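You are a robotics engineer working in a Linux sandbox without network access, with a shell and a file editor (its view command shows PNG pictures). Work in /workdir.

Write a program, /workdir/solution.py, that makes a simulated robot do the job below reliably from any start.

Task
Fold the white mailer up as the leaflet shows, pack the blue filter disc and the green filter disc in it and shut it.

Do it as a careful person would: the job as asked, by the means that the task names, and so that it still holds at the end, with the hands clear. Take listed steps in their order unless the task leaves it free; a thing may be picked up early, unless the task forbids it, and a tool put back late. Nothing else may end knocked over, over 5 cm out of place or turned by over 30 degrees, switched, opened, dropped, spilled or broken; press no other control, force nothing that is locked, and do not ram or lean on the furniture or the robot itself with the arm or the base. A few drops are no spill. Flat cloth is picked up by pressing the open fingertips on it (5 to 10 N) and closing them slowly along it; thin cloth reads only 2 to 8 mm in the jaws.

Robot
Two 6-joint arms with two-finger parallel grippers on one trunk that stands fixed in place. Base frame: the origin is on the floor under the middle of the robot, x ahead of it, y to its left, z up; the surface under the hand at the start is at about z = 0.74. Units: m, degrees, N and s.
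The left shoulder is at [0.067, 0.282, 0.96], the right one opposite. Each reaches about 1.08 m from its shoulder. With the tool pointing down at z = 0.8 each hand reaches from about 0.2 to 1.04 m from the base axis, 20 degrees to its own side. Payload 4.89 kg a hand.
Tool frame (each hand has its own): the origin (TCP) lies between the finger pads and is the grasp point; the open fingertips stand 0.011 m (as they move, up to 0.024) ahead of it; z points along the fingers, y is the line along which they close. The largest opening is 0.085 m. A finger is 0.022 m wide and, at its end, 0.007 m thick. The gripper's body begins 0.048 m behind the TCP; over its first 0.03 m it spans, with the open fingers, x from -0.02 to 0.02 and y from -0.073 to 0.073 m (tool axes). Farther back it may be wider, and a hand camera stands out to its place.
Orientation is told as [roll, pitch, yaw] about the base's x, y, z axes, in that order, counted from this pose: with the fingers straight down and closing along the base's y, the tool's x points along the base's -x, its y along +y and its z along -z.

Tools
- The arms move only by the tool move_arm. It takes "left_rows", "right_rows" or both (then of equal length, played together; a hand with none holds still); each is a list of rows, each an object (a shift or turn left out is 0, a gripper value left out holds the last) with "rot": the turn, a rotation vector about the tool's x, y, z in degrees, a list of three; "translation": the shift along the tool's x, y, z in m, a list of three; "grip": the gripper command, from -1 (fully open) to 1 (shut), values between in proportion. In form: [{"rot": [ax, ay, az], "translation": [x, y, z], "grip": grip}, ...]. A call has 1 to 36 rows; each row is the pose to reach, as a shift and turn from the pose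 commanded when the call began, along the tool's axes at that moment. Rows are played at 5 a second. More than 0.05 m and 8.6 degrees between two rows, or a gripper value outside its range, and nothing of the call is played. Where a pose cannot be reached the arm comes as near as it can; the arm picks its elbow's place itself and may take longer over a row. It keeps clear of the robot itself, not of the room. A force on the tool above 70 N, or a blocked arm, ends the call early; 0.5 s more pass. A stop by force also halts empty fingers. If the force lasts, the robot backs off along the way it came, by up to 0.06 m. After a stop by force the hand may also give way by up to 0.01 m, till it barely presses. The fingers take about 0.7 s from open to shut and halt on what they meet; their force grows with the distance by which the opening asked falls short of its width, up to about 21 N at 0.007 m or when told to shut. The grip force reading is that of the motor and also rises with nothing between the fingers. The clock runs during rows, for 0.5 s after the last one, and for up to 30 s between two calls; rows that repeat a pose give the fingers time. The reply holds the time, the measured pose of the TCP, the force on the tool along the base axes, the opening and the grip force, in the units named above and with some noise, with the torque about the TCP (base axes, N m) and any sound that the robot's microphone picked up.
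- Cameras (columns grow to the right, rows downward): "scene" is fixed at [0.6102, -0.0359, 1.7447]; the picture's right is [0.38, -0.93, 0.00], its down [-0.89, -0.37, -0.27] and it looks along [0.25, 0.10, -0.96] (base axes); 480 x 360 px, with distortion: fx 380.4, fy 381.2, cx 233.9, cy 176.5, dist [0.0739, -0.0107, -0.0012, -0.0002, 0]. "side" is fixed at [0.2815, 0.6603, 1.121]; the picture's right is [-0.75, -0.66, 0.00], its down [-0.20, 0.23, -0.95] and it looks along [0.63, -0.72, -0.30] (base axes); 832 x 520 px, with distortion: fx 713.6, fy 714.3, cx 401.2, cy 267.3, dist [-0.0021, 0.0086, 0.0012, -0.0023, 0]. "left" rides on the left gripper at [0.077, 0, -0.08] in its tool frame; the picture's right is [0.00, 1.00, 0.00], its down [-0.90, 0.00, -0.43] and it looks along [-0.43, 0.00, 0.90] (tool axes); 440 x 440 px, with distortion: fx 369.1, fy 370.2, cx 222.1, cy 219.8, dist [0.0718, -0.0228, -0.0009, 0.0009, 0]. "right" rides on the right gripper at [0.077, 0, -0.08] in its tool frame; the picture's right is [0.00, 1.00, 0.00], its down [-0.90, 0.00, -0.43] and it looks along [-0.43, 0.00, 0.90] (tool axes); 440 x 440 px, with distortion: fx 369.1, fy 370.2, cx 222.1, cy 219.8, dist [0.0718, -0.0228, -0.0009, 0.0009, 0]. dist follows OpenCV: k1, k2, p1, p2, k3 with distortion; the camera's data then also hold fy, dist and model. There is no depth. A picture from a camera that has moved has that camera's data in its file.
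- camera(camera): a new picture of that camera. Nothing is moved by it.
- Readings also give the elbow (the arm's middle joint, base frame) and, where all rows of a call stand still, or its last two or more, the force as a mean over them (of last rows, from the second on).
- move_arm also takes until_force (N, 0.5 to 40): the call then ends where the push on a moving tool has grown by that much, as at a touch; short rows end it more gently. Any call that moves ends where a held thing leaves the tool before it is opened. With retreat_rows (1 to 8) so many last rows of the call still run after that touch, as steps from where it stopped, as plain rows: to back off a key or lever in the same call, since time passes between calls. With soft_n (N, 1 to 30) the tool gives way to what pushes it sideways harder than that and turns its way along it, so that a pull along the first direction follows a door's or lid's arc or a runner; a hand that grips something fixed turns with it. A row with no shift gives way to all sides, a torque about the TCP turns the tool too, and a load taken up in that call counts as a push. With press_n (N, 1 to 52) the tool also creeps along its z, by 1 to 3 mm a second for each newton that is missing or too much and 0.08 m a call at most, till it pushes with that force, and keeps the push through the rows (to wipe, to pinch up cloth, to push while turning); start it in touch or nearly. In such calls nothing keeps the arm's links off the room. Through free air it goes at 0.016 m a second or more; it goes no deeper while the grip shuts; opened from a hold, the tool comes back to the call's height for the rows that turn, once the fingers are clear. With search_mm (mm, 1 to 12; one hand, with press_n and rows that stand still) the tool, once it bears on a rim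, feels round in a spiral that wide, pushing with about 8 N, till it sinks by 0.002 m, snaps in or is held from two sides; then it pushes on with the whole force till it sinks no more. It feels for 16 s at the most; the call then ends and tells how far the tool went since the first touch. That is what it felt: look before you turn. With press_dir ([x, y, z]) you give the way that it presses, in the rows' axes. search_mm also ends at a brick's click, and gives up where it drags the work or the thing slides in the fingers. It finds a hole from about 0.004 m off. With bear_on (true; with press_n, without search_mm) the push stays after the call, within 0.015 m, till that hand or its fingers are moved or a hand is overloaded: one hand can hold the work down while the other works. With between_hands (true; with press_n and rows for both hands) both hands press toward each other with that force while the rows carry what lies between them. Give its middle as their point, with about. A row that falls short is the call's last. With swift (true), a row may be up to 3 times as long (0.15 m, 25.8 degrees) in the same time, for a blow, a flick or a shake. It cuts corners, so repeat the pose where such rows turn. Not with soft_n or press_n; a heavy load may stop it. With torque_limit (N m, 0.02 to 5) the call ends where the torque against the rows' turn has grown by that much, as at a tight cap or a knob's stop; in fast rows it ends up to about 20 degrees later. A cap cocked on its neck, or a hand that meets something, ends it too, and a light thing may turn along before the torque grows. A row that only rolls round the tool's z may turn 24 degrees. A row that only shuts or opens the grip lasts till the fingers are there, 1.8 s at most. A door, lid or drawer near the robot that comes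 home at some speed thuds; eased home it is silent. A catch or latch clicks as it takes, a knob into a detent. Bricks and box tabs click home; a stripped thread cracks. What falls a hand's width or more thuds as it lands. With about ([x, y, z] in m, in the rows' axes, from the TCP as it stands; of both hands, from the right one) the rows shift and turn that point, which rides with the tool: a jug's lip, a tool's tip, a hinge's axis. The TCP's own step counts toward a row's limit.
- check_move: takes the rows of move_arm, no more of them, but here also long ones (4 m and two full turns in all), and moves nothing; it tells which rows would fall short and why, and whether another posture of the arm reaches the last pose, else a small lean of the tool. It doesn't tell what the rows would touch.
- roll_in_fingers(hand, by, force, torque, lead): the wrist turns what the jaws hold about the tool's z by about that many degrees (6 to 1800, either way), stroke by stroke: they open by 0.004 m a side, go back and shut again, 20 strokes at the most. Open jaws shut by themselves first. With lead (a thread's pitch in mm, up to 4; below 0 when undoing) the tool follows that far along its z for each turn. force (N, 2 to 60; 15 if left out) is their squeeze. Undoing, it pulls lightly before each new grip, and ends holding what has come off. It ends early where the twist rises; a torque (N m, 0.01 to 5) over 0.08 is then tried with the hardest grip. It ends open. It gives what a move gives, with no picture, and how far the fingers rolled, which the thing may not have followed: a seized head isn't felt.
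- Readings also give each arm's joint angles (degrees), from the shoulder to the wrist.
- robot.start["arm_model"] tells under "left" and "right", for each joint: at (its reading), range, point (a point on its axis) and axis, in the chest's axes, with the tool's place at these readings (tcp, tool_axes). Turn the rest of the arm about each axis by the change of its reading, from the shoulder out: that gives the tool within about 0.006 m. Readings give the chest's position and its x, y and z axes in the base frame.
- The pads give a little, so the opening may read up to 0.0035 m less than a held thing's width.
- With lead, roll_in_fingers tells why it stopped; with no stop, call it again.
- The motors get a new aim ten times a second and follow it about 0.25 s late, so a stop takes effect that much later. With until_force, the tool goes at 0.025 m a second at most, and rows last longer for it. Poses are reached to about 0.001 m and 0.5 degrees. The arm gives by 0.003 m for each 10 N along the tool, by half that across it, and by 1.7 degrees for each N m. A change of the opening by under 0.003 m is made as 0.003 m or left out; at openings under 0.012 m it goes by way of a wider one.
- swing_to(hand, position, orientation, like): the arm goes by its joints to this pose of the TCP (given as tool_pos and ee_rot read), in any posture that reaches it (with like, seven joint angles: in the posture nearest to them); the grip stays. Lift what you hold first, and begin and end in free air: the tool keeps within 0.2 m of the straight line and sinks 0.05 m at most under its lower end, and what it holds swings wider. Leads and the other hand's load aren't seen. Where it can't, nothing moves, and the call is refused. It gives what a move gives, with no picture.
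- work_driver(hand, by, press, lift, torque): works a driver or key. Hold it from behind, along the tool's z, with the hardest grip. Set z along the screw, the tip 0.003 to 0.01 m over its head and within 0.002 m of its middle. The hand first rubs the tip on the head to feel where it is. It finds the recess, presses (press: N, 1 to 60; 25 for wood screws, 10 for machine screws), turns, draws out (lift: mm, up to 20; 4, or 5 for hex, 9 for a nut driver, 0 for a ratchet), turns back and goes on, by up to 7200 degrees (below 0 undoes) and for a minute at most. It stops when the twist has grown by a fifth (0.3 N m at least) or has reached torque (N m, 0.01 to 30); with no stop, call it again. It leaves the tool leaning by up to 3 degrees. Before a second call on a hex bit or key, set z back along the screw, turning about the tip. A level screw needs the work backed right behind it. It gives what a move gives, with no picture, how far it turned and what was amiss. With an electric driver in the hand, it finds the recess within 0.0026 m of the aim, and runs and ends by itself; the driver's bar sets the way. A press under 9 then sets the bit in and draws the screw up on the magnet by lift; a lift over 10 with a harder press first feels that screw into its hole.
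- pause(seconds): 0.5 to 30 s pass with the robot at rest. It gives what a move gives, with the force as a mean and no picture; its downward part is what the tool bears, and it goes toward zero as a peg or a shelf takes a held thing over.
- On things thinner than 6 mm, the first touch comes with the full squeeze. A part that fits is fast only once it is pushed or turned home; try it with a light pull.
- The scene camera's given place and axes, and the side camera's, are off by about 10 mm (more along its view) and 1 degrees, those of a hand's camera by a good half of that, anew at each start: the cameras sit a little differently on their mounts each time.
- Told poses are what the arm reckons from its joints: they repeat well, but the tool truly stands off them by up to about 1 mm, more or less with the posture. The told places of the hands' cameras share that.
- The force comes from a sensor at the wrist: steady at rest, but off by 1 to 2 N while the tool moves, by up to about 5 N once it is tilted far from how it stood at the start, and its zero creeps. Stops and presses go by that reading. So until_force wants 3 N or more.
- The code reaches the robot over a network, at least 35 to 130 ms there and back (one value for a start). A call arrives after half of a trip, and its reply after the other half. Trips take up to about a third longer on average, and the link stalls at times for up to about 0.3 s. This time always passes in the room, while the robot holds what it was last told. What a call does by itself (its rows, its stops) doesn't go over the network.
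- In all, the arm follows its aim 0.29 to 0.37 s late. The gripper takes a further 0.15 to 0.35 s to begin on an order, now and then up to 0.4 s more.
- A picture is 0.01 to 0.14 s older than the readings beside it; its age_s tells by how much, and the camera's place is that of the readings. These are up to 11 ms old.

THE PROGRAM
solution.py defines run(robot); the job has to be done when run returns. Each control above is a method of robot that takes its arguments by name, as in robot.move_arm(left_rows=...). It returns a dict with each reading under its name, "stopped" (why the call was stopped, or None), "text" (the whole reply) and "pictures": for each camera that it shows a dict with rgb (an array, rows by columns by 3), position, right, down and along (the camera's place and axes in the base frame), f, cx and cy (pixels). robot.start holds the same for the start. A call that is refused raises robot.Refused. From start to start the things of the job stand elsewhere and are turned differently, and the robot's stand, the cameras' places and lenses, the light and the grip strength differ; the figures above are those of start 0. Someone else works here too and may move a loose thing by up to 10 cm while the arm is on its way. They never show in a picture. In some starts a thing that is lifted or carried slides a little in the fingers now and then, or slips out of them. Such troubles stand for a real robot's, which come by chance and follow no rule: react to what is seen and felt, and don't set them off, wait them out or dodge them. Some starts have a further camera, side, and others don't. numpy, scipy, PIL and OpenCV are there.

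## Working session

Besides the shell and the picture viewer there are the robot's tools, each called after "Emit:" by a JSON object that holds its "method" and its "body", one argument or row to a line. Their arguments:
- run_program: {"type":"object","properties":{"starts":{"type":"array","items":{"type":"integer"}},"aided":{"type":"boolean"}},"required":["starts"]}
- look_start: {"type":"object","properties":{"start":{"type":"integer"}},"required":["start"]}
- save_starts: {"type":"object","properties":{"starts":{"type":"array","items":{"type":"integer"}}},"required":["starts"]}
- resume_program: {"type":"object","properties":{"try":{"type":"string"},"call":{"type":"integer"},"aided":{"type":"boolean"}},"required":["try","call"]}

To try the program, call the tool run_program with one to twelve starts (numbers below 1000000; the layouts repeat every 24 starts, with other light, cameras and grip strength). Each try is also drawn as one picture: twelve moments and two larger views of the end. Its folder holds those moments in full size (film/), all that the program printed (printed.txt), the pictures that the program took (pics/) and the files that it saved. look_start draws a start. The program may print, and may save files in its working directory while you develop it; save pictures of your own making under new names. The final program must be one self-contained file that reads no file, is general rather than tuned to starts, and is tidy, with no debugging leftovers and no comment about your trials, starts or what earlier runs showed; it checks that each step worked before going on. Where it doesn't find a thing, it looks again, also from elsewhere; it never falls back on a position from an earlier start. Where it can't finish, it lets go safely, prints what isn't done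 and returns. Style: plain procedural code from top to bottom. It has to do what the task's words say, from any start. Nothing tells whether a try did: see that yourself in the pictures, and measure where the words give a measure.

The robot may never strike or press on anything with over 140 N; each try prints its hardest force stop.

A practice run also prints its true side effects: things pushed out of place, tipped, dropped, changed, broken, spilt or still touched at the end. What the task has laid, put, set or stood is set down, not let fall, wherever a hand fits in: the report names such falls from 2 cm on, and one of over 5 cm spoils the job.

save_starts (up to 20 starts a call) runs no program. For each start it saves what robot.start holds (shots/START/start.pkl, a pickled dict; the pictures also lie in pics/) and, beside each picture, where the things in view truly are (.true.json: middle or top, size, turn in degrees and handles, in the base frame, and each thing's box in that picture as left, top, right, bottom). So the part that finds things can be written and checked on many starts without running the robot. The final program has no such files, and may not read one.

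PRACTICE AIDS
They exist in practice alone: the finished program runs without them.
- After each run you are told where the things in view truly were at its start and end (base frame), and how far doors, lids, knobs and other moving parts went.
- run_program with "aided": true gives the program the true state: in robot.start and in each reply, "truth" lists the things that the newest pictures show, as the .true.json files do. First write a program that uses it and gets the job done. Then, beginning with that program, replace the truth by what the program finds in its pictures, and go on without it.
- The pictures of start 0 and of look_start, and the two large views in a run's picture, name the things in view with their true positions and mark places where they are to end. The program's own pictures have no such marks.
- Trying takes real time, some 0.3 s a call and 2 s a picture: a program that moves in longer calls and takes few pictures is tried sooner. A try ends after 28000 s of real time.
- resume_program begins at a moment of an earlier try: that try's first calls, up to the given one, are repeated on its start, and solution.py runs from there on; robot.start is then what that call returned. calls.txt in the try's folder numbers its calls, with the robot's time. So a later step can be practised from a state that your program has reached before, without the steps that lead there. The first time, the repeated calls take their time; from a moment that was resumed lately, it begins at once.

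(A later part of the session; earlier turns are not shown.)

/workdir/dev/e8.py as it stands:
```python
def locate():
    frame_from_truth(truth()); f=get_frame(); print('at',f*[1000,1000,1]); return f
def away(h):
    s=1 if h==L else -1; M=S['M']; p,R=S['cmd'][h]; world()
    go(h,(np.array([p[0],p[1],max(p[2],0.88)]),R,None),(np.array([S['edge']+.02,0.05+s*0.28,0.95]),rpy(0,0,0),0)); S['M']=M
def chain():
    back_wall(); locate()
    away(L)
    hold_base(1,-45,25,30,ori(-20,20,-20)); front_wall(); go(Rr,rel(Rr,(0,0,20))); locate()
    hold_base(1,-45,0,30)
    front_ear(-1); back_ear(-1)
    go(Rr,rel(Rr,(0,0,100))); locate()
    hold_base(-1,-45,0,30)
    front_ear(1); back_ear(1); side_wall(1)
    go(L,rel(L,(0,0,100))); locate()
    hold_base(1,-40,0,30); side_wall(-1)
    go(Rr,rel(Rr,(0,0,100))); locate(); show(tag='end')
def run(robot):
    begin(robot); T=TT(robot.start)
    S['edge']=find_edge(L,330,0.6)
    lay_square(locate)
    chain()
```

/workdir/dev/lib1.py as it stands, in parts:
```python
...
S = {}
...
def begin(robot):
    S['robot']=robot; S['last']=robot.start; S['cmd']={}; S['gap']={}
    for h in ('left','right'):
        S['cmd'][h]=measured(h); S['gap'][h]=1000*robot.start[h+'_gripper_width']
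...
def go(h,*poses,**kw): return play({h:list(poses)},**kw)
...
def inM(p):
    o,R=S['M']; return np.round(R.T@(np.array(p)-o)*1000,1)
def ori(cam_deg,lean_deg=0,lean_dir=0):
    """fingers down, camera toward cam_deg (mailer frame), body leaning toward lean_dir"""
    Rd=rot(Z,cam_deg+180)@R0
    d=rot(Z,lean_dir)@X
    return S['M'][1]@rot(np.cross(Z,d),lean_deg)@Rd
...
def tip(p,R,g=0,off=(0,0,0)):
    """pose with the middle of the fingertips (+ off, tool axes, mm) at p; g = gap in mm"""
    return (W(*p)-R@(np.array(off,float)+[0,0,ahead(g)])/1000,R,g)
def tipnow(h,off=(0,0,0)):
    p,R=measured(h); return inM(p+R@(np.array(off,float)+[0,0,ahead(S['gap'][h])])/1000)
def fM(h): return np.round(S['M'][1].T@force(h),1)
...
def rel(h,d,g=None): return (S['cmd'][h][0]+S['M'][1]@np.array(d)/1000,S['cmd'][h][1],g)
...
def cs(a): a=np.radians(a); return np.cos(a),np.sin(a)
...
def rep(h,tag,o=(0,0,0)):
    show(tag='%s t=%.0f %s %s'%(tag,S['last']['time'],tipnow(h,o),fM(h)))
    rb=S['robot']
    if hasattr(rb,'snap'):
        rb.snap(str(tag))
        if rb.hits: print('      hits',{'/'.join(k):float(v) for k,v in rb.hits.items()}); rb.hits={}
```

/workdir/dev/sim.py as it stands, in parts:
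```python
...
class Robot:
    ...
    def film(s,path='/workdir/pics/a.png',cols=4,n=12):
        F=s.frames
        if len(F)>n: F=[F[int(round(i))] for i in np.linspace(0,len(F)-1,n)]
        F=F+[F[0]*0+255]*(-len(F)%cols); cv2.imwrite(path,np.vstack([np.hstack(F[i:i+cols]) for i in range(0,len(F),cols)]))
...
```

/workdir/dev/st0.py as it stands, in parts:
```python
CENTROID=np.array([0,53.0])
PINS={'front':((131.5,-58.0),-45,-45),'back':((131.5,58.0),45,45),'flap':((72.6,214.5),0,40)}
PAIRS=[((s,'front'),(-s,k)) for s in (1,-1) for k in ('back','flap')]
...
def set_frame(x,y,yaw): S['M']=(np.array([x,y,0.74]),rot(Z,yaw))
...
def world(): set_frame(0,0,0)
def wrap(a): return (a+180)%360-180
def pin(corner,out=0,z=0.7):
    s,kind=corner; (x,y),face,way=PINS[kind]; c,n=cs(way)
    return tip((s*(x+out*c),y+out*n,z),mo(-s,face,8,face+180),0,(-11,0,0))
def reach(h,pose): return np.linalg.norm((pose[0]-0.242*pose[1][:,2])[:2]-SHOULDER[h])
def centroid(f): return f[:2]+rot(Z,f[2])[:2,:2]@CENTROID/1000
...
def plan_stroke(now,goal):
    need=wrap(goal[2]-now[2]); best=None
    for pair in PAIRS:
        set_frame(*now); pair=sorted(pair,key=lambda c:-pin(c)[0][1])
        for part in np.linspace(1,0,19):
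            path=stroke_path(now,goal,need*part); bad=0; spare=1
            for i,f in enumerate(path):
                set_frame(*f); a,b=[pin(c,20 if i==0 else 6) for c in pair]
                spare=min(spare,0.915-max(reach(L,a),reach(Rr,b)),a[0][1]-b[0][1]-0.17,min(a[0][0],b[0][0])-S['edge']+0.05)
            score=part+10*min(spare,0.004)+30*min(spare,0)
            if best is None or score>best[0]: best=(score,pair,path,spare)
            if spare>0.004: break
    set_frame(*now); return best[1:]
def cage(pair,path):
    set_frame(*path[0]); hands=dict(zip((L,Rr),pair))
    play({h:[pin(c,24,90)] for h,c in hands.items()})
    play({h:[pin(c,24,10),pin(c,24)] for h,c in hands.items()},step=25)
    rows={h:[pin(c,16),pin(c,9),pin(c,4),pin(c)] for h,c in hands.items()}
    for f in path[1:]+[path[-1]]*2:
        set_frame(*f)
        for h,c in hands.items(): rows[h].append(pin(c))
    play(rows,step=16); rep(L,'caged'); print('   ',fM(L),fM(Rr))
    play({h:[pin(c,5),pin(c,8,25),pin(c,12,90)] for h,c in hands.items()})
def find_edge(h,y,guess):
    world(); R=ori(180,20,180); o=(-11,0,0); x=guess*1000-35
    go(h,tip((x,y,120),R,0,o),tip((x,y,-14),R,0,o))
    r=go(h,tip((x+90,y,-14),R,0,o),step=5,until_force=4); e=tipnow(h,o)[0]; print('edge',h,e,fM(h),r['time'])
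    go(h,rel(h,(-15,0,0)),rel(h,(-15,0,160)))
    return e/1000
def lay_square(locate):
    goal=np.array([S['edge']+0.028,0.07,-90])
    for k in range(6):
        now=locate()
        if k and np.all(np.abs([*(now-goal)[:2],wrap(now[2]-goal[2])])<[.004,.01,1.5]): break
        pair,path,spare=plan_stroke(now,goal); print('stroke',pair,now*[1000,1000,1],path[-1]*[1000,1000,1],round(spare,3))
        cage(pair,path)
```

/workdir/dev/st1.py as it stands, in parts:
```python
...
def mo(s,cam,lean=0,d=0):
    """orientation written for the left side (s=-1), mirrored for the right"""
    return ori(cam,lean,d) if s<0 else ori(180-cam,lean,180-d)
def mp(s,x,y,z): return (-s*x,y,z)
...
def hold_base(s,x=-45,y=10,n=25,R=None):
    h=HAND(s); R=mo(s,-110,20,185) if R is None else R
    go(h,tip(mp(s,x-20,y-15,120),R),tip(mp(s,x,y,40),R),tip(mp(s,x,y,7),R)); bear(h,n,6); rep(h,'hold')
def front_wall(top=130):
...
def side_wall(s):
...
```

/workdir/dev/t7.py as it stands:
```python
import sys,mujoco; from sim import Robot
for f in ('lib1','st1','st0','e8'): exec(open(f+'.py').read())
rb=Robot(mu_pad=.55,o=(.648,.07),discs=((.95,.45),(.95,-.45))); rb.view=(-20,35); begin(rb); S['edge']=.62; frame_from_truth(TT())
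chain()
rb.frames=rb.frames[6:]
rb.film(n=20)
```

View /workdir/pics/a.png

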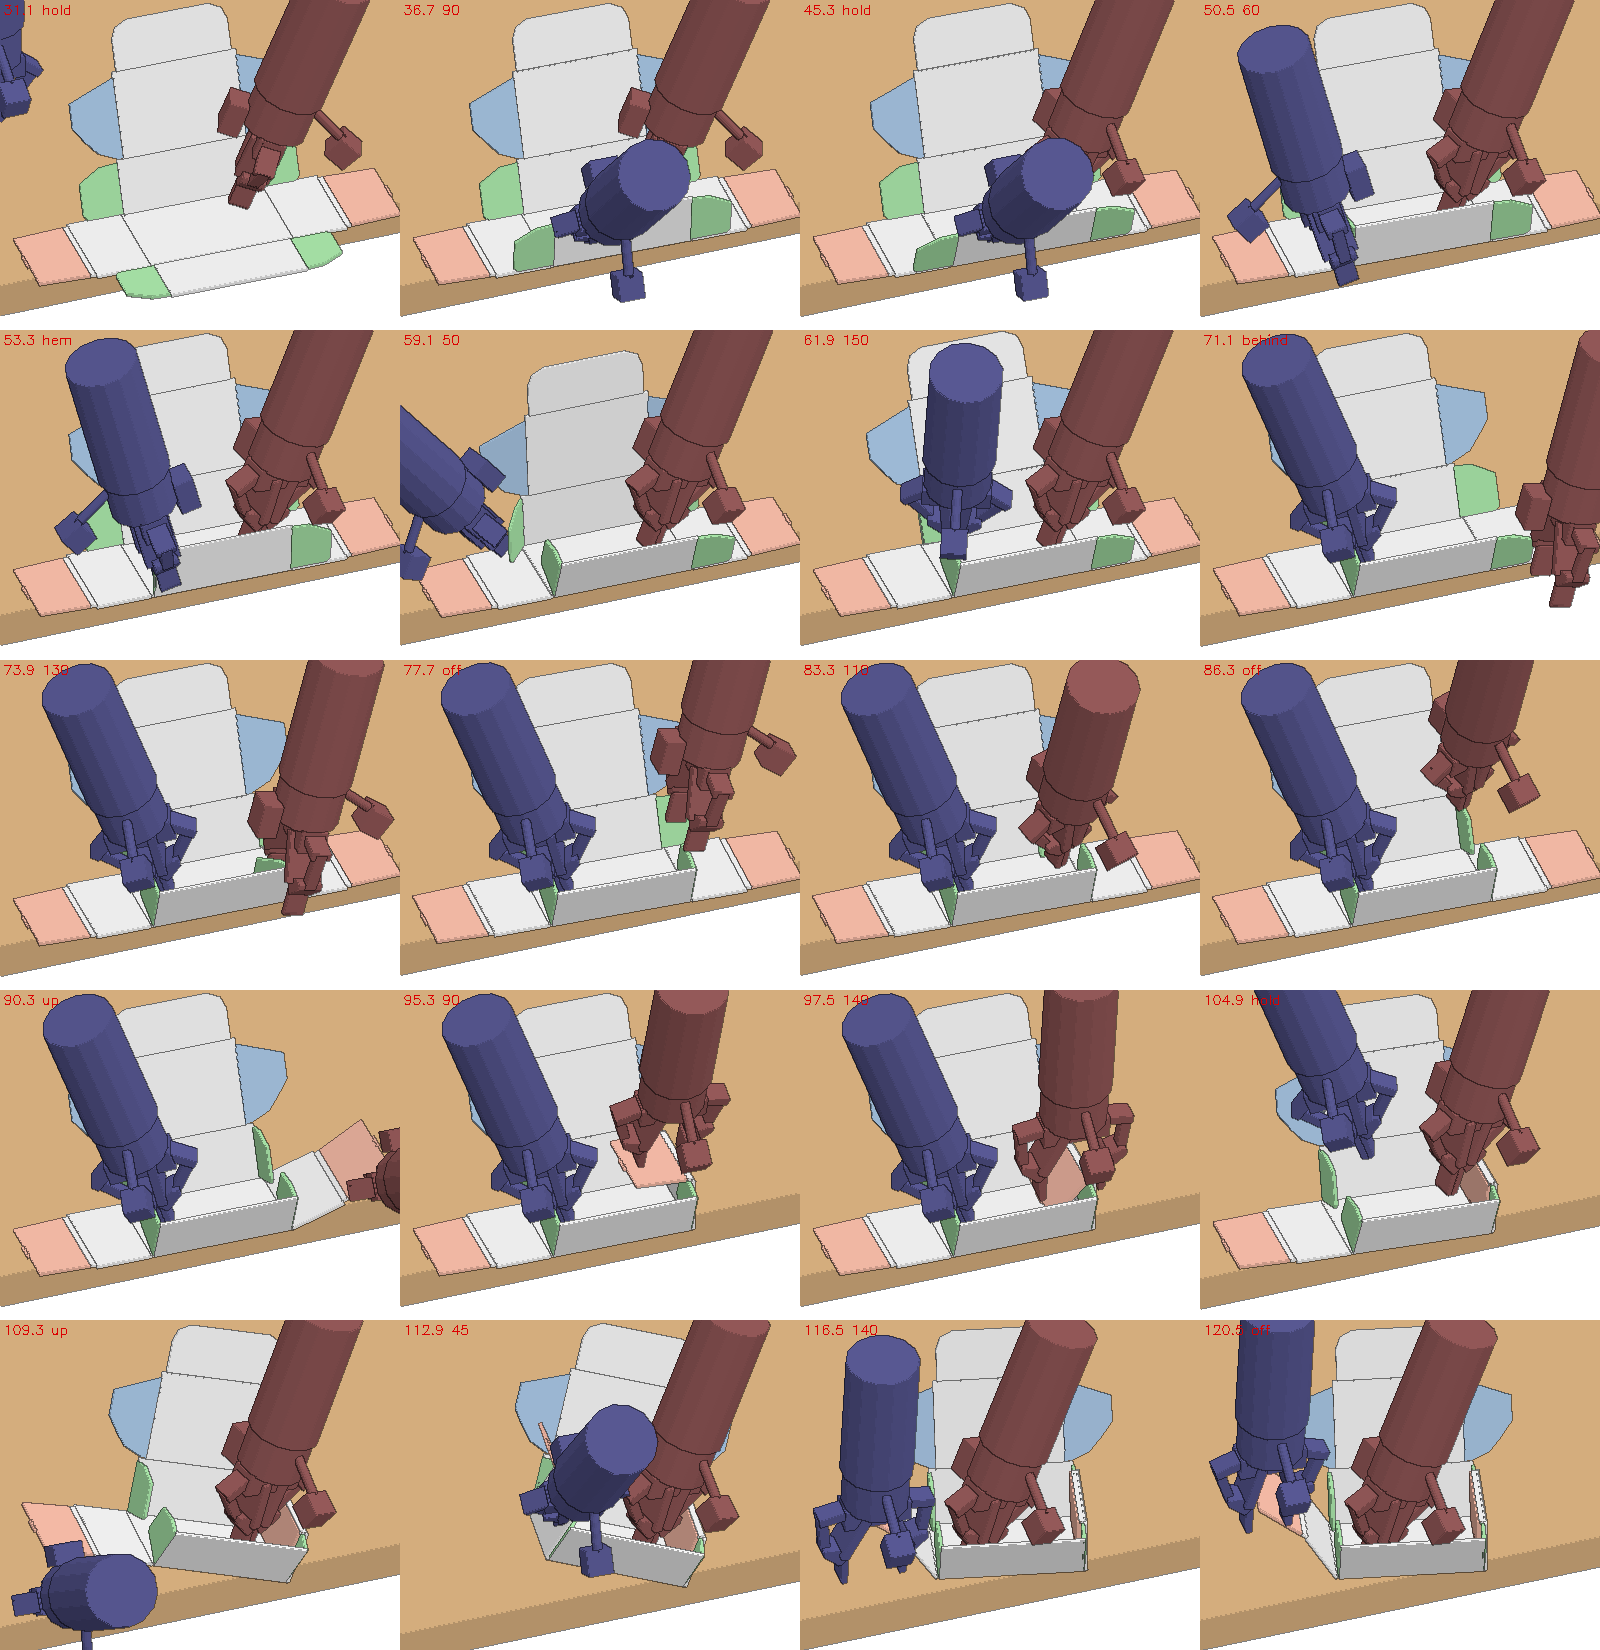

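```bash
cd /workdir/dev; python3 - <<'EOF'
s=open('e8.py').read()
s=s.replace("hold_base(1,-40,0,30); side_wall(-1)","away(L); hold_base(1,-22,0,30,mo(1,180,20,180)); side_wall(-1)")
s=s.replace("    hold_base(1,-45,0,30)\n","    away(L); hold_base(1,-45,0,30)\n")
s=s.replace("    hold_base(-1,-45,0,30)\n","    away(Rr); hold_base(-1,-38,0,30,mo(-1,180,20,180))\n")
open('e8.py','w').write(s)
s=open('st1.py').read()
s=s.replace("go(h,tip(mp(s,x-20,y-15,120),R),tip(mp(s,x,y,40),R),tip(mp(s,x,y,7),R))","go(h,tip(mp(s,x-20,y-10,120),R),tip(mp(s,x,y,60),R),tip(mp(s,x,y,7),R))")
open('st1.py','w').write(s)
EOF
python3 t7.py | tail -22; cat lib1.py st1.py st0.py e8.py > ../solution.py
```

```text
90 t=98 [ 92.4 -25.1 109.7] [ 1.  -0.3  0.4] | [-1.3  0.7  1.6] -90.6 0 BW=67 FW=68 LBE=90 LFE=90 RBE=89 RFE=90 RIW=5 ROW=85 RWT=6
      hits {'right_inner_wall/rightfola': 3.1}
45 t=100 [ 55.3 -12.4 104.6] [ 1.6 -0.7  1.7] | [-1.3  0.4  1.6] -90.7 0 BW=65 FW=66 LBE=90 LFE=90 RBE=107 RFE=107 RIW=12 ROW=97 RWT=21
90 t=101 [60.4 -0.4 72.8] [-0.2 -1.   2. ] | [-1.2  0.3  1.6] -90.8 0 BW=67 FW=68 LBE=90 LFE=90 RBE=89 RFE=90 RIW=12 ROW=89 RWT=77
120 t=102 [70.4 -0.3 55.9] [-0.3 -1.   2.2] | [-1.2  0.3  1.6] -90.8 0 BW=67 FW=68 LBE=90 LFE=90 RBE=89 RFE=89 RIW=13 ROW=87 RWT=96
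140 t=103 [70.8 -0.1 25.7] [-0.8 -0.3  1.7] | [-1.2  0.2  1.6] -90.8 0 BW=67 FW=68 LBE=90 LFE=90 RBE=89 RFE=89 RIW=42 ROW=88 RWT=97
hem t=105 [79.5 -0.1 18.2] [-2.4 -0.2  0.7] | [-1.  -0.1  1.6] -91.1 0 BW=67 FW=68 LBE=90 LFE=90 RBE=89 RFE=89 RIW=90 ROW=89 RWT=90
off t=107 [ 80. -10. 100.] [ 0. -0.  0.] | [-1.  -0.   1.6] -91.0 0 BW=67 FW=68 LBE=90 LFE=90 RBE=90 RFE=90 RIW=90 ROW=90 RWT=90
at [646.2  69.  -91. ]
hold t=116 [22.6  0.   6.7] [-5.4  0.1 30. ] | [0.4 0.  1.6] -91.1 0 BW=67 FW=68 LBE=90 LFE=90 RBE=90 RFE=90 RIW=90 ROW=90 RWT=90
under t=119 [-195.  -40.  -24.] [ 0.  0. -0.] | [0.8 0.2 1.5] -91.2 0 BW=67 FW=68 LBE=90 LFE=90 RBE=90 RFE=90 RIW=90 ROW=90 RWT=90
up t=121 [-192.2  -25.6   22.1] [-1.1 -1.8 -0.5] | [1.  0.6 1.5] -91.5 0 BW=67 FW=68 LBE=90 LFE=90 LIW=6 LOW=20 LWT=7 RBE=90 RFE=90 RIW=90 ROW=90 RWT=90
90 t=123 [-92.4 -25.1 109.6] [-1.  -0.3  0.4] | [1.1 0.6 1.6] -91.6 0 BW=67 FW=68 LBE=90 LFE=90 LIW=5 LOW=85 LWT=6 RBE=90 RFE=90 RIW=90 ROW=90 RWT=90
      hits {'left_inner_wall/leftfolb': 3.1}
45 t=124 [-55.3 -12.4 104.7] [-1.3 -0.6  2. ] | [1.1 0.4 1.5] -91.5 0 BW=65 FW=66 LBE=106 LFE=107 LIW=12 LOW=97 LWT=22 RBE=90 RFE=90 RIW=90 ROW=90 RWT=90
90 t=126 [-60.4  -0.3  72.8] [ 0.2 -0.9  2. ] | [1.2 0.4 1.5] -91.5 0 BW=67 FW=68 LBE=90 LFE=90 LIW=12 LOW=88 LWT=78 RBE=90 RFE=90 RIW=90 ROW=90 RWT=90
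120 t=127 [-70.3  -0.3  55.9] [ 0.8 -1.2  2.2] | [1.2 0.4 1.6] -91.5 0 BW=67 FW=68 LBE=89 LFE=88 LIW=17 LOW=86 LWT=94 RBE=90 RFE=90 RIW=90 ROW=90 RWT=90
140 t=128 [-70.8  -0.1  25.7] [ 0.9 -0.3  1.6] | [1.2 0.4 1.5] -91.5 0 BW=67 FW=68 LBE=89 LFE=89 LIW=42 LOW=88 LWT=97 RBE=90 RFE=90 RIW=90 ROW=90 RWT=90
hem t=130 [-79.5  -0.1  18.3] [ 2.5 -0.3  0.6] | [0.9 0.1 1.5] -91.3 0 BW=67 FW=68 LBE=89 LFE=89 LIW=90 LOW=89 LWT=90 RBE=90 RFE=90 RIW=90 ROW=90 RWT=90
off t=132 [-80. -10. 100.] [ 0. -0.  0.] | [1.  0.2 1.5] -91.3 0 BW=67 FW=68 LBE=90 LFE=90 LIW=90 LOW=90 LWT=90 RBE=90 RFE=90 RIW=90 ROW=90 RWT=90
at [646.4  68.1 -91.4]
end | [ 0.  -0.   1.6] -91.4 0 BW=67 FW=68 LBE=90 LFE=90 LIW=90 LOW=90 LWT=90 RBE=90 RFE=90 RIW=90 ROW=90 RWT=90
```

Emit:
{"method": "run_program", "body": {
  "starts": [4,22],
  "aided": true
}}

```text
start 4: the program crashed; ended at 17 s after 7 calls; force stops 0; side effects: return box left side is still touched; picture: runs/016_start4/film.png
truly, at the start (base frame, m): white mailer middle [0.731, 0.006, 0.741], turned -87.0 degrees; blue filter disc middle [0.762, 0.321, 0.749], turned 98.0 degrees; white mailer inside top [0.735, 0.006, 0.743], turned -87.0 degrees; green filter disc middle [0.957, -0.314, 0.749], turned -62.0 degrees; white mailer left inner wall middle [0.722, 0.19, 0.741], turned to -0.0 degrees (shut 90.0, open 0.0); white mailer left wall top middle [0.724, 0.156, 0.741], turned to -0.0 degrees (shut 90.0, open 0.0); white mailer left front ear middle [0.645, 0.105, 0.741], turned to -0.0 degrees (shut 90.0, open 0.0); white mailer left outer wall middle [0.726, 0.121, 0.741], turned to -0.0 degrees (shut 90.0, open 0.0); white mailer left back ear middle [0.808, 0.113, 0.741], turned to 0.0 degrees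 (shut 90.0, open 0.0); white mailer right inner wall middle [0.74, -0.177, 0.741], turned to -0.0 degrees (shut 90.0, open 0.0); white mailer right wall top middle [0.739, -0.143, 0.741], turned to -0.0 degrees (shut 90.0, open 0.0); white mailer front wall middle [0.649, 0.002, 0.741], turned to 0.0 degrees (shut 90.0, open 0.0); white mailer right front ear middle [0.655, -0.1, 0.741], turned to -0.0 degrees (shut 90.0, open 0.0); white mailer right outer wall middle [0.737, -0.109, 0.741], turned to -0.0 degrees (shut 90.0, open 0.0); white mailer left lid wing middle [0.891, 0.109, 0.741], turned to 0.0 degrees (shut 90.0, open 0.0); white mailer back wall middle [0.814, 0.01, 0.741], turned to -0.0 degrees (shut 90.0, open 0.0)
truly, at the end (base frame, m): white mailer middle [0.671, 0.066, 0.742], turned -93.0 degrees; blue filter disc middle [0.762, 0.321, 0.749], turned 98.0 degrees; white mailer inside top [0.675, 0.066, 0.743], turned -93.0 degrees; green filter disc middle [0.957, -0.314, 0.749], turned -62.0 degrees; white mailer right front ear middle [0.585, -0.032, 0.741], turned to -0.8 degrees (shut 90.0, open 0.0); white mailer left wall top middle [0.679, 0.215, 0.741], turned to 0.4 degrees (shut 90.0, open 0.0); white mailer left outer wall middle [0.678, 0.181, 0.741], turned to -0.0 degrees (shut 90.0, open 0.0); white mailer left inner wall middle [0.681, 0.249, 0.742], turned to 0.0 degrees (shut 90.0, open 0.0); white mailer left back ear middle [0.758, 0.164, 0.742], turned to 0.1 degrees (shut 90.0, open 0.0); white mailer right wall top middle [0.664, -0.084, 0.742], turned to 0.0 degrees (shut 90.0, open 0.0); white mailer right outer wall middle [0.665, -0.049, 0.742], turned to 0.0 degrees (shut 90.0, open 0.0); white mailer right inner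 wall middle [0.662, -0.118, 0.742], turned to 0.0 degrees (shut 90.0, open 0.0); white mailer left front ear middle [0.595, 0.173, 0.741], turned to 0.1 degrees (shut 90.0, open 0.0); white mailer front wall middle [0.589, 0.07, 0.741], turned to -0.3 degrees (shut 90.0, open 0.0); white mailer left lid wing middle [0.841, 0.152, 0.742], turned to 0.0 degrees (shut 90.0, open 0.0); white mailer back wall middle [0.755, 0.061, 0.741], turned to 0.0 degrees (shut 90.0, open 0.0)
truly, parts that move: white mailer left inner wall turns from 90 (shut) to 0 (open) degrees: -0 at the start, -0 to -0 on the way, 0 at the end; white mailer left wall top turns from 90 (shut) to 0 (open) degrees: -0 at the start, -0 to 0.4 on the way, 0.4 at the end; white mailer left front ear turns from 90 (shut) to 0 (open) degrees: -0 at the start, -0 to 0.1 on the way, 0.1 at the end; white mailer left outer wall turns from 90 (shut) to 0 (open) degrees: -0 at the start, -0 to -0 on the way, -0 at the end; white mailer left back ear turns from 90 (shut) to 0 (open) degrees: 0 at the start, 0 to 0.1 on the way, 0.1 at the end; white mailer right inner wall turns from 90 (shut) to 0 (open) degrees: -0 at the start, -0 to -0 on the way, 0 at the end; white mailer right wall top turns from 90 (shut) to 0 (open) degrees: -0 at the start, -0 to -0 on the way, 0 at the end; white mailer front wall turns from 90 (shut) to 0 (open) degrees: 0 at the start, -0.3 to 0 on the way, -0.3 at the end
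edge left 620.6 [-0.4  0.1 -0.3] 5.5
at [731.3   6.1 -87.2]
stroke [(-1, 'back'), (1, 'front')] [731.3   6.1 -87.2] [648.6  70.  -90. ] 0.01
caged t=16 [-138.9   66.3    4.7] [-0.8  2.   5. ] | [ 4.  22.4  2. ] -93.0 0 
Traceback (most recent call last):
  File "solution.py", line 252, in run
    lay_square(locate)
    ~~~~~~~~~~^^^^^^^^
  File "solution.py", line 231, in lay_square
    cage(pair,path)
    ~~~~^^^^^^^^^^^
  File "solution.py", line 217, in cage
    play(rows,step=16); rep(L,'caged'); print('   ',fM(L),fM(Rr))
                        ~~~^^^^^^^^^^^
  File "solution.py", line 106, in rep
    rb.snap(str(tag))
    ~~~~~~~^^^^^^^^^^
TypeError: Robot.__getattr__.<locals>.call() takes 0 positional arguments but 1 was given

start 22: the program crashed; ended at 19 s after 7 calls; force stops 0; side effects: return box front is still touched; return box left inner is still touched; picture: runs/016_start22/film.png
truly, at the start (base frame, m): white mailer middle [0.713, -0.091, 0.741], turned -78.0 degrees; blue filter disc middle [0.957, 0.142, 0.749], turned 9.0 degrees; white mailer inside top [0.717, -0.091, 0.743], turned -78.0 degrees; green filter disc middle [0.881, -0.267, 0.749], turned 177.0 degrees; white mailer right inner wall middle [0.75, -0.271, 0.741], turned to -0.0 degrees (shut 90.0, open 0.0); white mailer right front ear middle [0.654, -0.208, 0.741], turned to -0.0 degrees (shut 90.0, open 0.0); white mailer right wall top middle [0.743, -0.238, 0.741], turned to -0.0 degrees (shut 90.0, open 0.0); white mailer right outer wall middle [0.736, -0.204, 0.741], turned to -0.0 degrees (shut 90.0, open 0.0); white mailer right back ear middle [0.814, -0.175, 0.741], turned to 0.0 degrees (shut 90.0, open 0.0); white mailer front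 wall middle [0.632, -0.108, 0.741], turned to 0.0 degrees (shut 90.0, open 0.0); white mailer left inner wall middle [0.675, 0.088, 0.741], turned to -0.0 degrees (shut 90.0, open 0.0); white mailer back wall middle [0.794, -0.074, 0.741], turned to -0.0 degrees (shut 90.0, open 0.0); white mailer right lid wing middle [0.893, -0.151, 0.741], turned to 0.0 degrees (shut 90.0, open 0.0); white mailer left wall top middle [0.682, 0.055, 0.741], turned to -0.0 degrees (shut 90.0, open 0.0); white mailer left outer wall middle [0.689, 0.021, 0.741], turned to -0.0 degrees (shut 90.0, open 0.0); white mailer left front ear middle [0.612, -0.008, 0.741], turned to -0.0 degrees (shut 90.0, open 0.0)
truly, at the end (base frame, m): white mailer middle [0.652, 0.003, 0.742], turned -87.0 degrees; blue filter disc middle [0.957, 0.142, 0.749], turned 9.0 degrees; white mailer inside top [0.656, 0.003, 0.744], turned -87.0 degrees; green filter disc middle [0.881, -0.267, 0.749], turned 177.0 degrees; white mailer left inner wall middle [0.643, 0.186, 0.741], turned to 0.3 degrees (shut 90.0, open 0.0); white mailer right front ear middle [0.576, -0.104, 0.742], turned to 0.1 degrees (shut 90.0, open 0.0); white mailer left wall top middle [0.645, 0.153, 0.742], turned to 0.3 degrees (shut 90.0, open 0.0); white mailer front wall middle [0.57, -0.001, 0.742], turned to -1.2 degrees (shut 90.0, open 0.0); white mailer left outer wall middle [0.647, 0.118, 0.742], turned to -0.5 degrees (shut 90.0, open 0.0); white mailer left back ear middle [0.729, 0.109, 0.742], turned to 0.0 degrees (shut 90.0, open 0.0); white mailer right outer wall middle [0.658, -0.112, 0.742], turned to -0.4 degrees (shut 90.0, open 0.0); white mailer left front ear middle [0.566, 0.101, 0.742], turned to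 0.1 degrees (shut 90.0, open 0.0); white mailer right wall top middle [0.66, -0.147, 0.742], turned to 0.0 degrees (shut 90.0, open 0.0); white mailer right inner wall middle [0.662, -0.181, 0.742], turned to 0.0 degrees (shut 90.0, open 0.0); white mailer left lid wing middle [0.812, 0.106, 0.742], turned to 0.0 degrees (shut 90.0, open 0.0); white mailer right back ear middle [0.739, -0.095, 0.742], turned to 0.1 degrees (shut 90.0, open 0.0)
truly, parts that move: white mailer right inner wall turns from 90 (shut) to 0 (open) degrees: -0 at the start, -0 to -0 on the way, 0 at the end; white mailer right front ear turns from 90 (shut) to 0 (open) degrees: -0 at the start, -0 to 0.1 on the way, 0.1 at the end; white mailer right wall top turns from 90 (shut) to 0 (open) degrees: -0 at the start, -0 to -0 on the way, 0 at the end; white mailer right outer wall turns from 90 (shut) to 0 (open) degrees: -0 at the start, -0.4 to -0 on the way, -0.4 at the end; white mailer right back ear turns from 90 (shut) to 0 (open) degrees: 0 at the start, 0 to 0.1 on the way, 0.1 at the end; white mailer front wall turns from 90 (shut) to 0 (open) degrees: 0 at the start, -1.2 to 0 on the way, -1.2 at the end; white mailer left inner wall turns from 90 (shut) to 0 (open) degrees: -0 at the start, -0 to 0.3 on the way, 0.3 at the end; white mailer back wall turns from 90 (shut) to 0 (open) degrees: -0 at the start, -0 to -0 on the way, -0 at the end
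edge left 570.4 [-1.3  0.   0. ] 4.2
at [712.8 -91.4 -78.2]
stroke [(-1, 'back'), (1, 'front')] [712.8 -91.4 -78.2] [598.4  70.  -90. ] 0.01
caged t=19 [-139.8   65.9    4. ] [-0.4  1.9  2.7] | [67.  53.6  2. ] -87.0 0 
Traceback (most recent call last):
  File "solution.py", line 252, in run
    lay_square(locate)
    ~~~~~~~~~~^^^^^^^^
  File "solution.py", line 231, in lay_square
    cage(pair,path)
    ~~~~^^^^^^^^^^^
  File "solution.py", line 217, in cage
    play(rows,step=16); rep(L,'caged'); print('   ',fM(L),fM(Rr))
                        ~~~^^^^^^^^^^^
  File "solution.py", line 106, in rep
    rb.snap(str(tag))
    ~~~~~~~^^^^^^^^^^
TypeError: Robot.__getattr__.<locals>.call() takes 0 positional arguments but 1 was given
```

View /workdir/runs/016_start22/film.png

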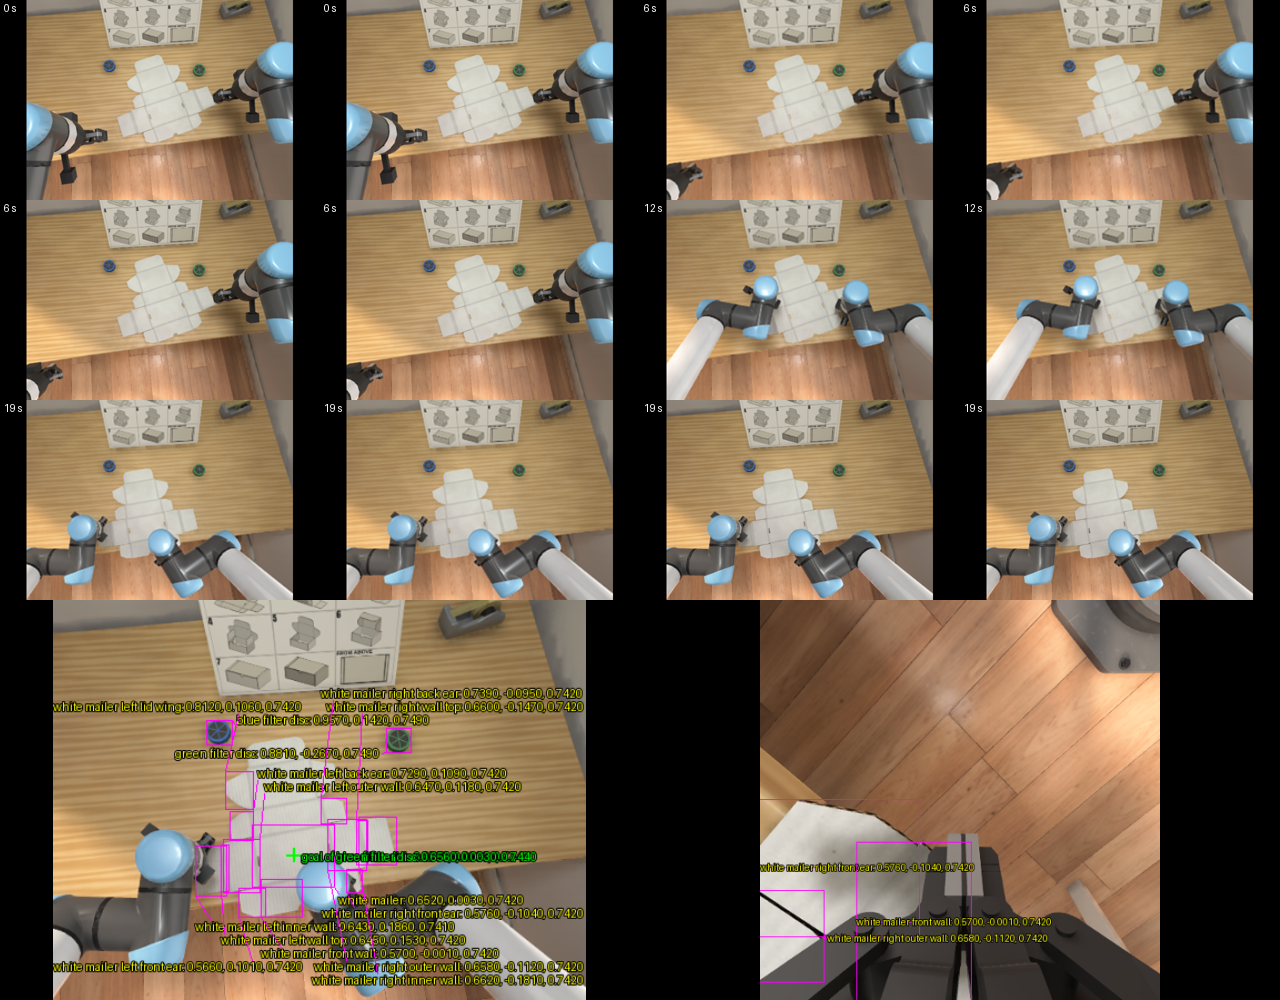

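```bash
cd /workdir/runs; cat 016_start22/calls.txt | cut -c1-300; ls 016_start22 016_start22/film; grep edge 015*/printed.txt
```

```text
1 2.9 s move_arm
2 4.2 s move_arm
3 6.0 s move_arm
4 6.0 s camera
5 9.8 s move_arm
6 11.6 s move_arm
7 18.7 s move_arm
016_start22:
calls.txt
film
film.png
pics
printed.txt
solution.py

016_start22/film:
00_0s.png
01_0s.png
02_6s.png
03_6s.png
04_6s.png
05_6s.png
06_12s.png
07_12s.png
08_19s.png
09_19s.png
10_19s.png
11_19s.png
015_start0/printed.txt:edge left 627.6 stopped in row 21 (left hand): the force on the tool changed by as much as was asked; the commanded pose now lies on the row's line, as far along as the tool got [ 3.3 -0.4 -2.2] 8.3
015_start22/printed.txt:edge left 597.7 stopped in row 16 (left hand): the force on the tool changed by as much as was asked; the commanded pose now lies on the row's line, as far along as the tool got [ 1.2  0.7 -0.1] 7.4
015_start4/printed.txt:edge left 628.7 stopped in row 21 (left hand): the force on the tool changed by as much as was asked; the commanded pose now lies on the row's line, as far along as the tool got [1.9 1.5 0.8] 8.1
```

```bash
cd /workdir/dev; python3 - <<'EOF'
s=open('lib1.py').read()
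s=s.replace("if hasattr(rb,'snap'):","if 'hull' in vars(rb):")
open('lib1.py','w').write(s)
s=open('st0.py').read()
s=s.replace("PINS={'front':((131.5,-58.0),-45,-45),'back':((131.5,58.0),45,45),'flap':((72.6,214.5),0,40)}","PINS={'front':((134.0,-60.5),-45),'back':((134.0,60.5),45),'flap':((73.6,213.5),35)}")
a=s.index('def pin('); b=s.index('def reach')
s=s[:a]+'''def pin(h,corner,out=0,z=0.0):
    s,kind=corner; (x,y),face=PINS[kind]; face=face if s>0 else 180-face; c,n=cs(face); k=1 if h==L else -1
    return tip((s*x+out*c,y+out*n,z),ori(face+90*k,6,face),85,(0,42.5*k,0))
'''+s[b:]
s=s.replace("pair=sorted(pair,key=lambda c:-pin(c)[0][1])","pair=sorted(pair,key=lambda c:-pin(L,c)[0][1])")
s=s.replace("a,b=[pin(c,20 if i==0 else 6) for c in pair]","a,b=[pin(h,c,20 if i==0 else 6) for h,c in zip((L,Rr),pair)]")
s=s.replace("a[0][1]-b[0][1]-0.17","a[0][1]-b[0][1]-0.13")
s=s.replace("pin(c,24","pin(h,c,24").replace("pin(c,16),pin(c,9),pin(c,4),pin(c)","pin(h,c,16),pin(h,c,9),pin(h,c,4),pin(h,c)").replace("append(pin(c))","append(pin(h,c))").replace("[pin(c,5),pin(c,8,25),pin(c,12,90)]","[pin(h,c,5),pin(h,c,8,25),pin(h,c,12,90)]")
a=s.index('def find_edge'); b=s.index('def lay_square')
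s=s[:a]+'''def find_edge(h,y,guess):
    world(); R=ori(180,20,180); o=(-11,0,0); x=guess*1000-35
    go(h,tip((x,y,120),R,0,o),tip((x,y,-12),R,0,o))
    for k in range(4):
        r=go(h,tip((x+120,y,-12),R,0,o),step=5,until_force=6); f=fM(h); print('edge',h,tipnow(h,o),f,r['time'])
        go(h,rel(h,(4,0,0)),rel(h,(4,0,0))); e=tipnow(h,o)[0]; print('  push',e,fM(h))
        if f[0]-fM(h)[0]>4: break
    go(h,rel(h,(-20,0,0)),rel(h,(-20,0,160)))
    return e/1000
'''+s[b:]
open('st0.py','w').write(s)
EOF
cat > t6.py <<'EOF'
import sys,mujoco; from sim import Robot
for f in ('lib1','st1','st0','e8'): exec(open(f+'.py').read())
rb=Robot(mu_pad=.55,o=(.76,.05),yaw=float(sys.argv[1]),discs=((.95,.45),(.95,-.45))); rb.view=(0,40); begin(rb); S['edge']=.62
lay_square(locate)
rb.film(n=4)
EOF
python3 t6.py 60; python3 -c "
for f in ('lib1','st1','st0','e8'): exec(open(f+'.py').read())
set_frame(.7,0,-90)
for h,c in ((L,(-1,'front')),(Rr,(1,'back'))): p,R,g=pin(h,c); print(inM(p),R[:,0],R[:,1],R[:,2]*10)
"; cat lib1.py st1.py st0.py e8.py > ../solution.py
```

```text
at [760.  50.  60.]
stroke [(1, 'flap'), (-1, 'front')] [760.  50.  60.] [734.   21.3 -23.3] 0.019
caged t=9 [ 38.9 189.3   4.7] [-0.2  0.3  0.6] | [-1.   1.   1.6] -22.8 0 
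    [-0.2  0.3  0.6] [-0.1 -0.2 -0. ]
at [733.5  22.6 -22.8]
stroke [(-1, 'back'), (1, 'front')] [733.5  22.6 -22.8] [648.  70. -90.] 0.034
caged t=19 [-104.2   30.7    4.6] [-0.3  0.5  0.5] | [0.  1.3 1.5] -89.7 0 
      hits {'table/rightpadb': 22.3}
    [-0.3  0.5  0.5] [ 0.3 -0.1 -0. ]
at [649.3  70.  -89.7]
[-104.9  -31.4   15.6] [-0.7 -0.7  0. ] [-0.7  0.7 -0.1] [ 0.7 -0.7 -9.9]
[104.9  31.4  15.6] [-0.7 -0.7  0. ] [-0.7  0.7  0.1] [-0.7  0.7 -9.9]
```

View /workdir/pics/a.png

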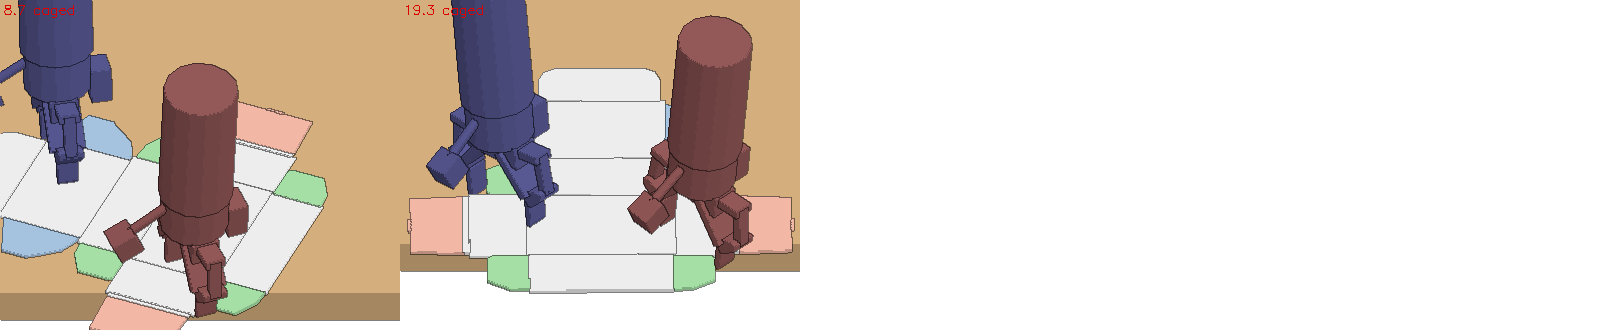

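```bash
cd /workdir/dev; sed -i 's/def pin(h,corner,out=0,z=0.0)/def pin(h,corner,out=0,z=0.8)/' st0.py; python3 t6.py 60 | tail -4; cat lib1.py st1.py st0.py e8.py > ../solution.py
```

```text
stroke [(-1, 'back'), (1, 'front')] [733.5  22.6 -22.8] [648.  70. -90.] 0.034
caged t=19 [-104.2   30.7    5.3] [-0.2  0.2  0. ] | [0.  1.1 1.5] -89.7 0 
    [-0.2  0.2  0. ] [ 0.2 -0.  -0. ]
at [649.1  70.  -89.7]
```

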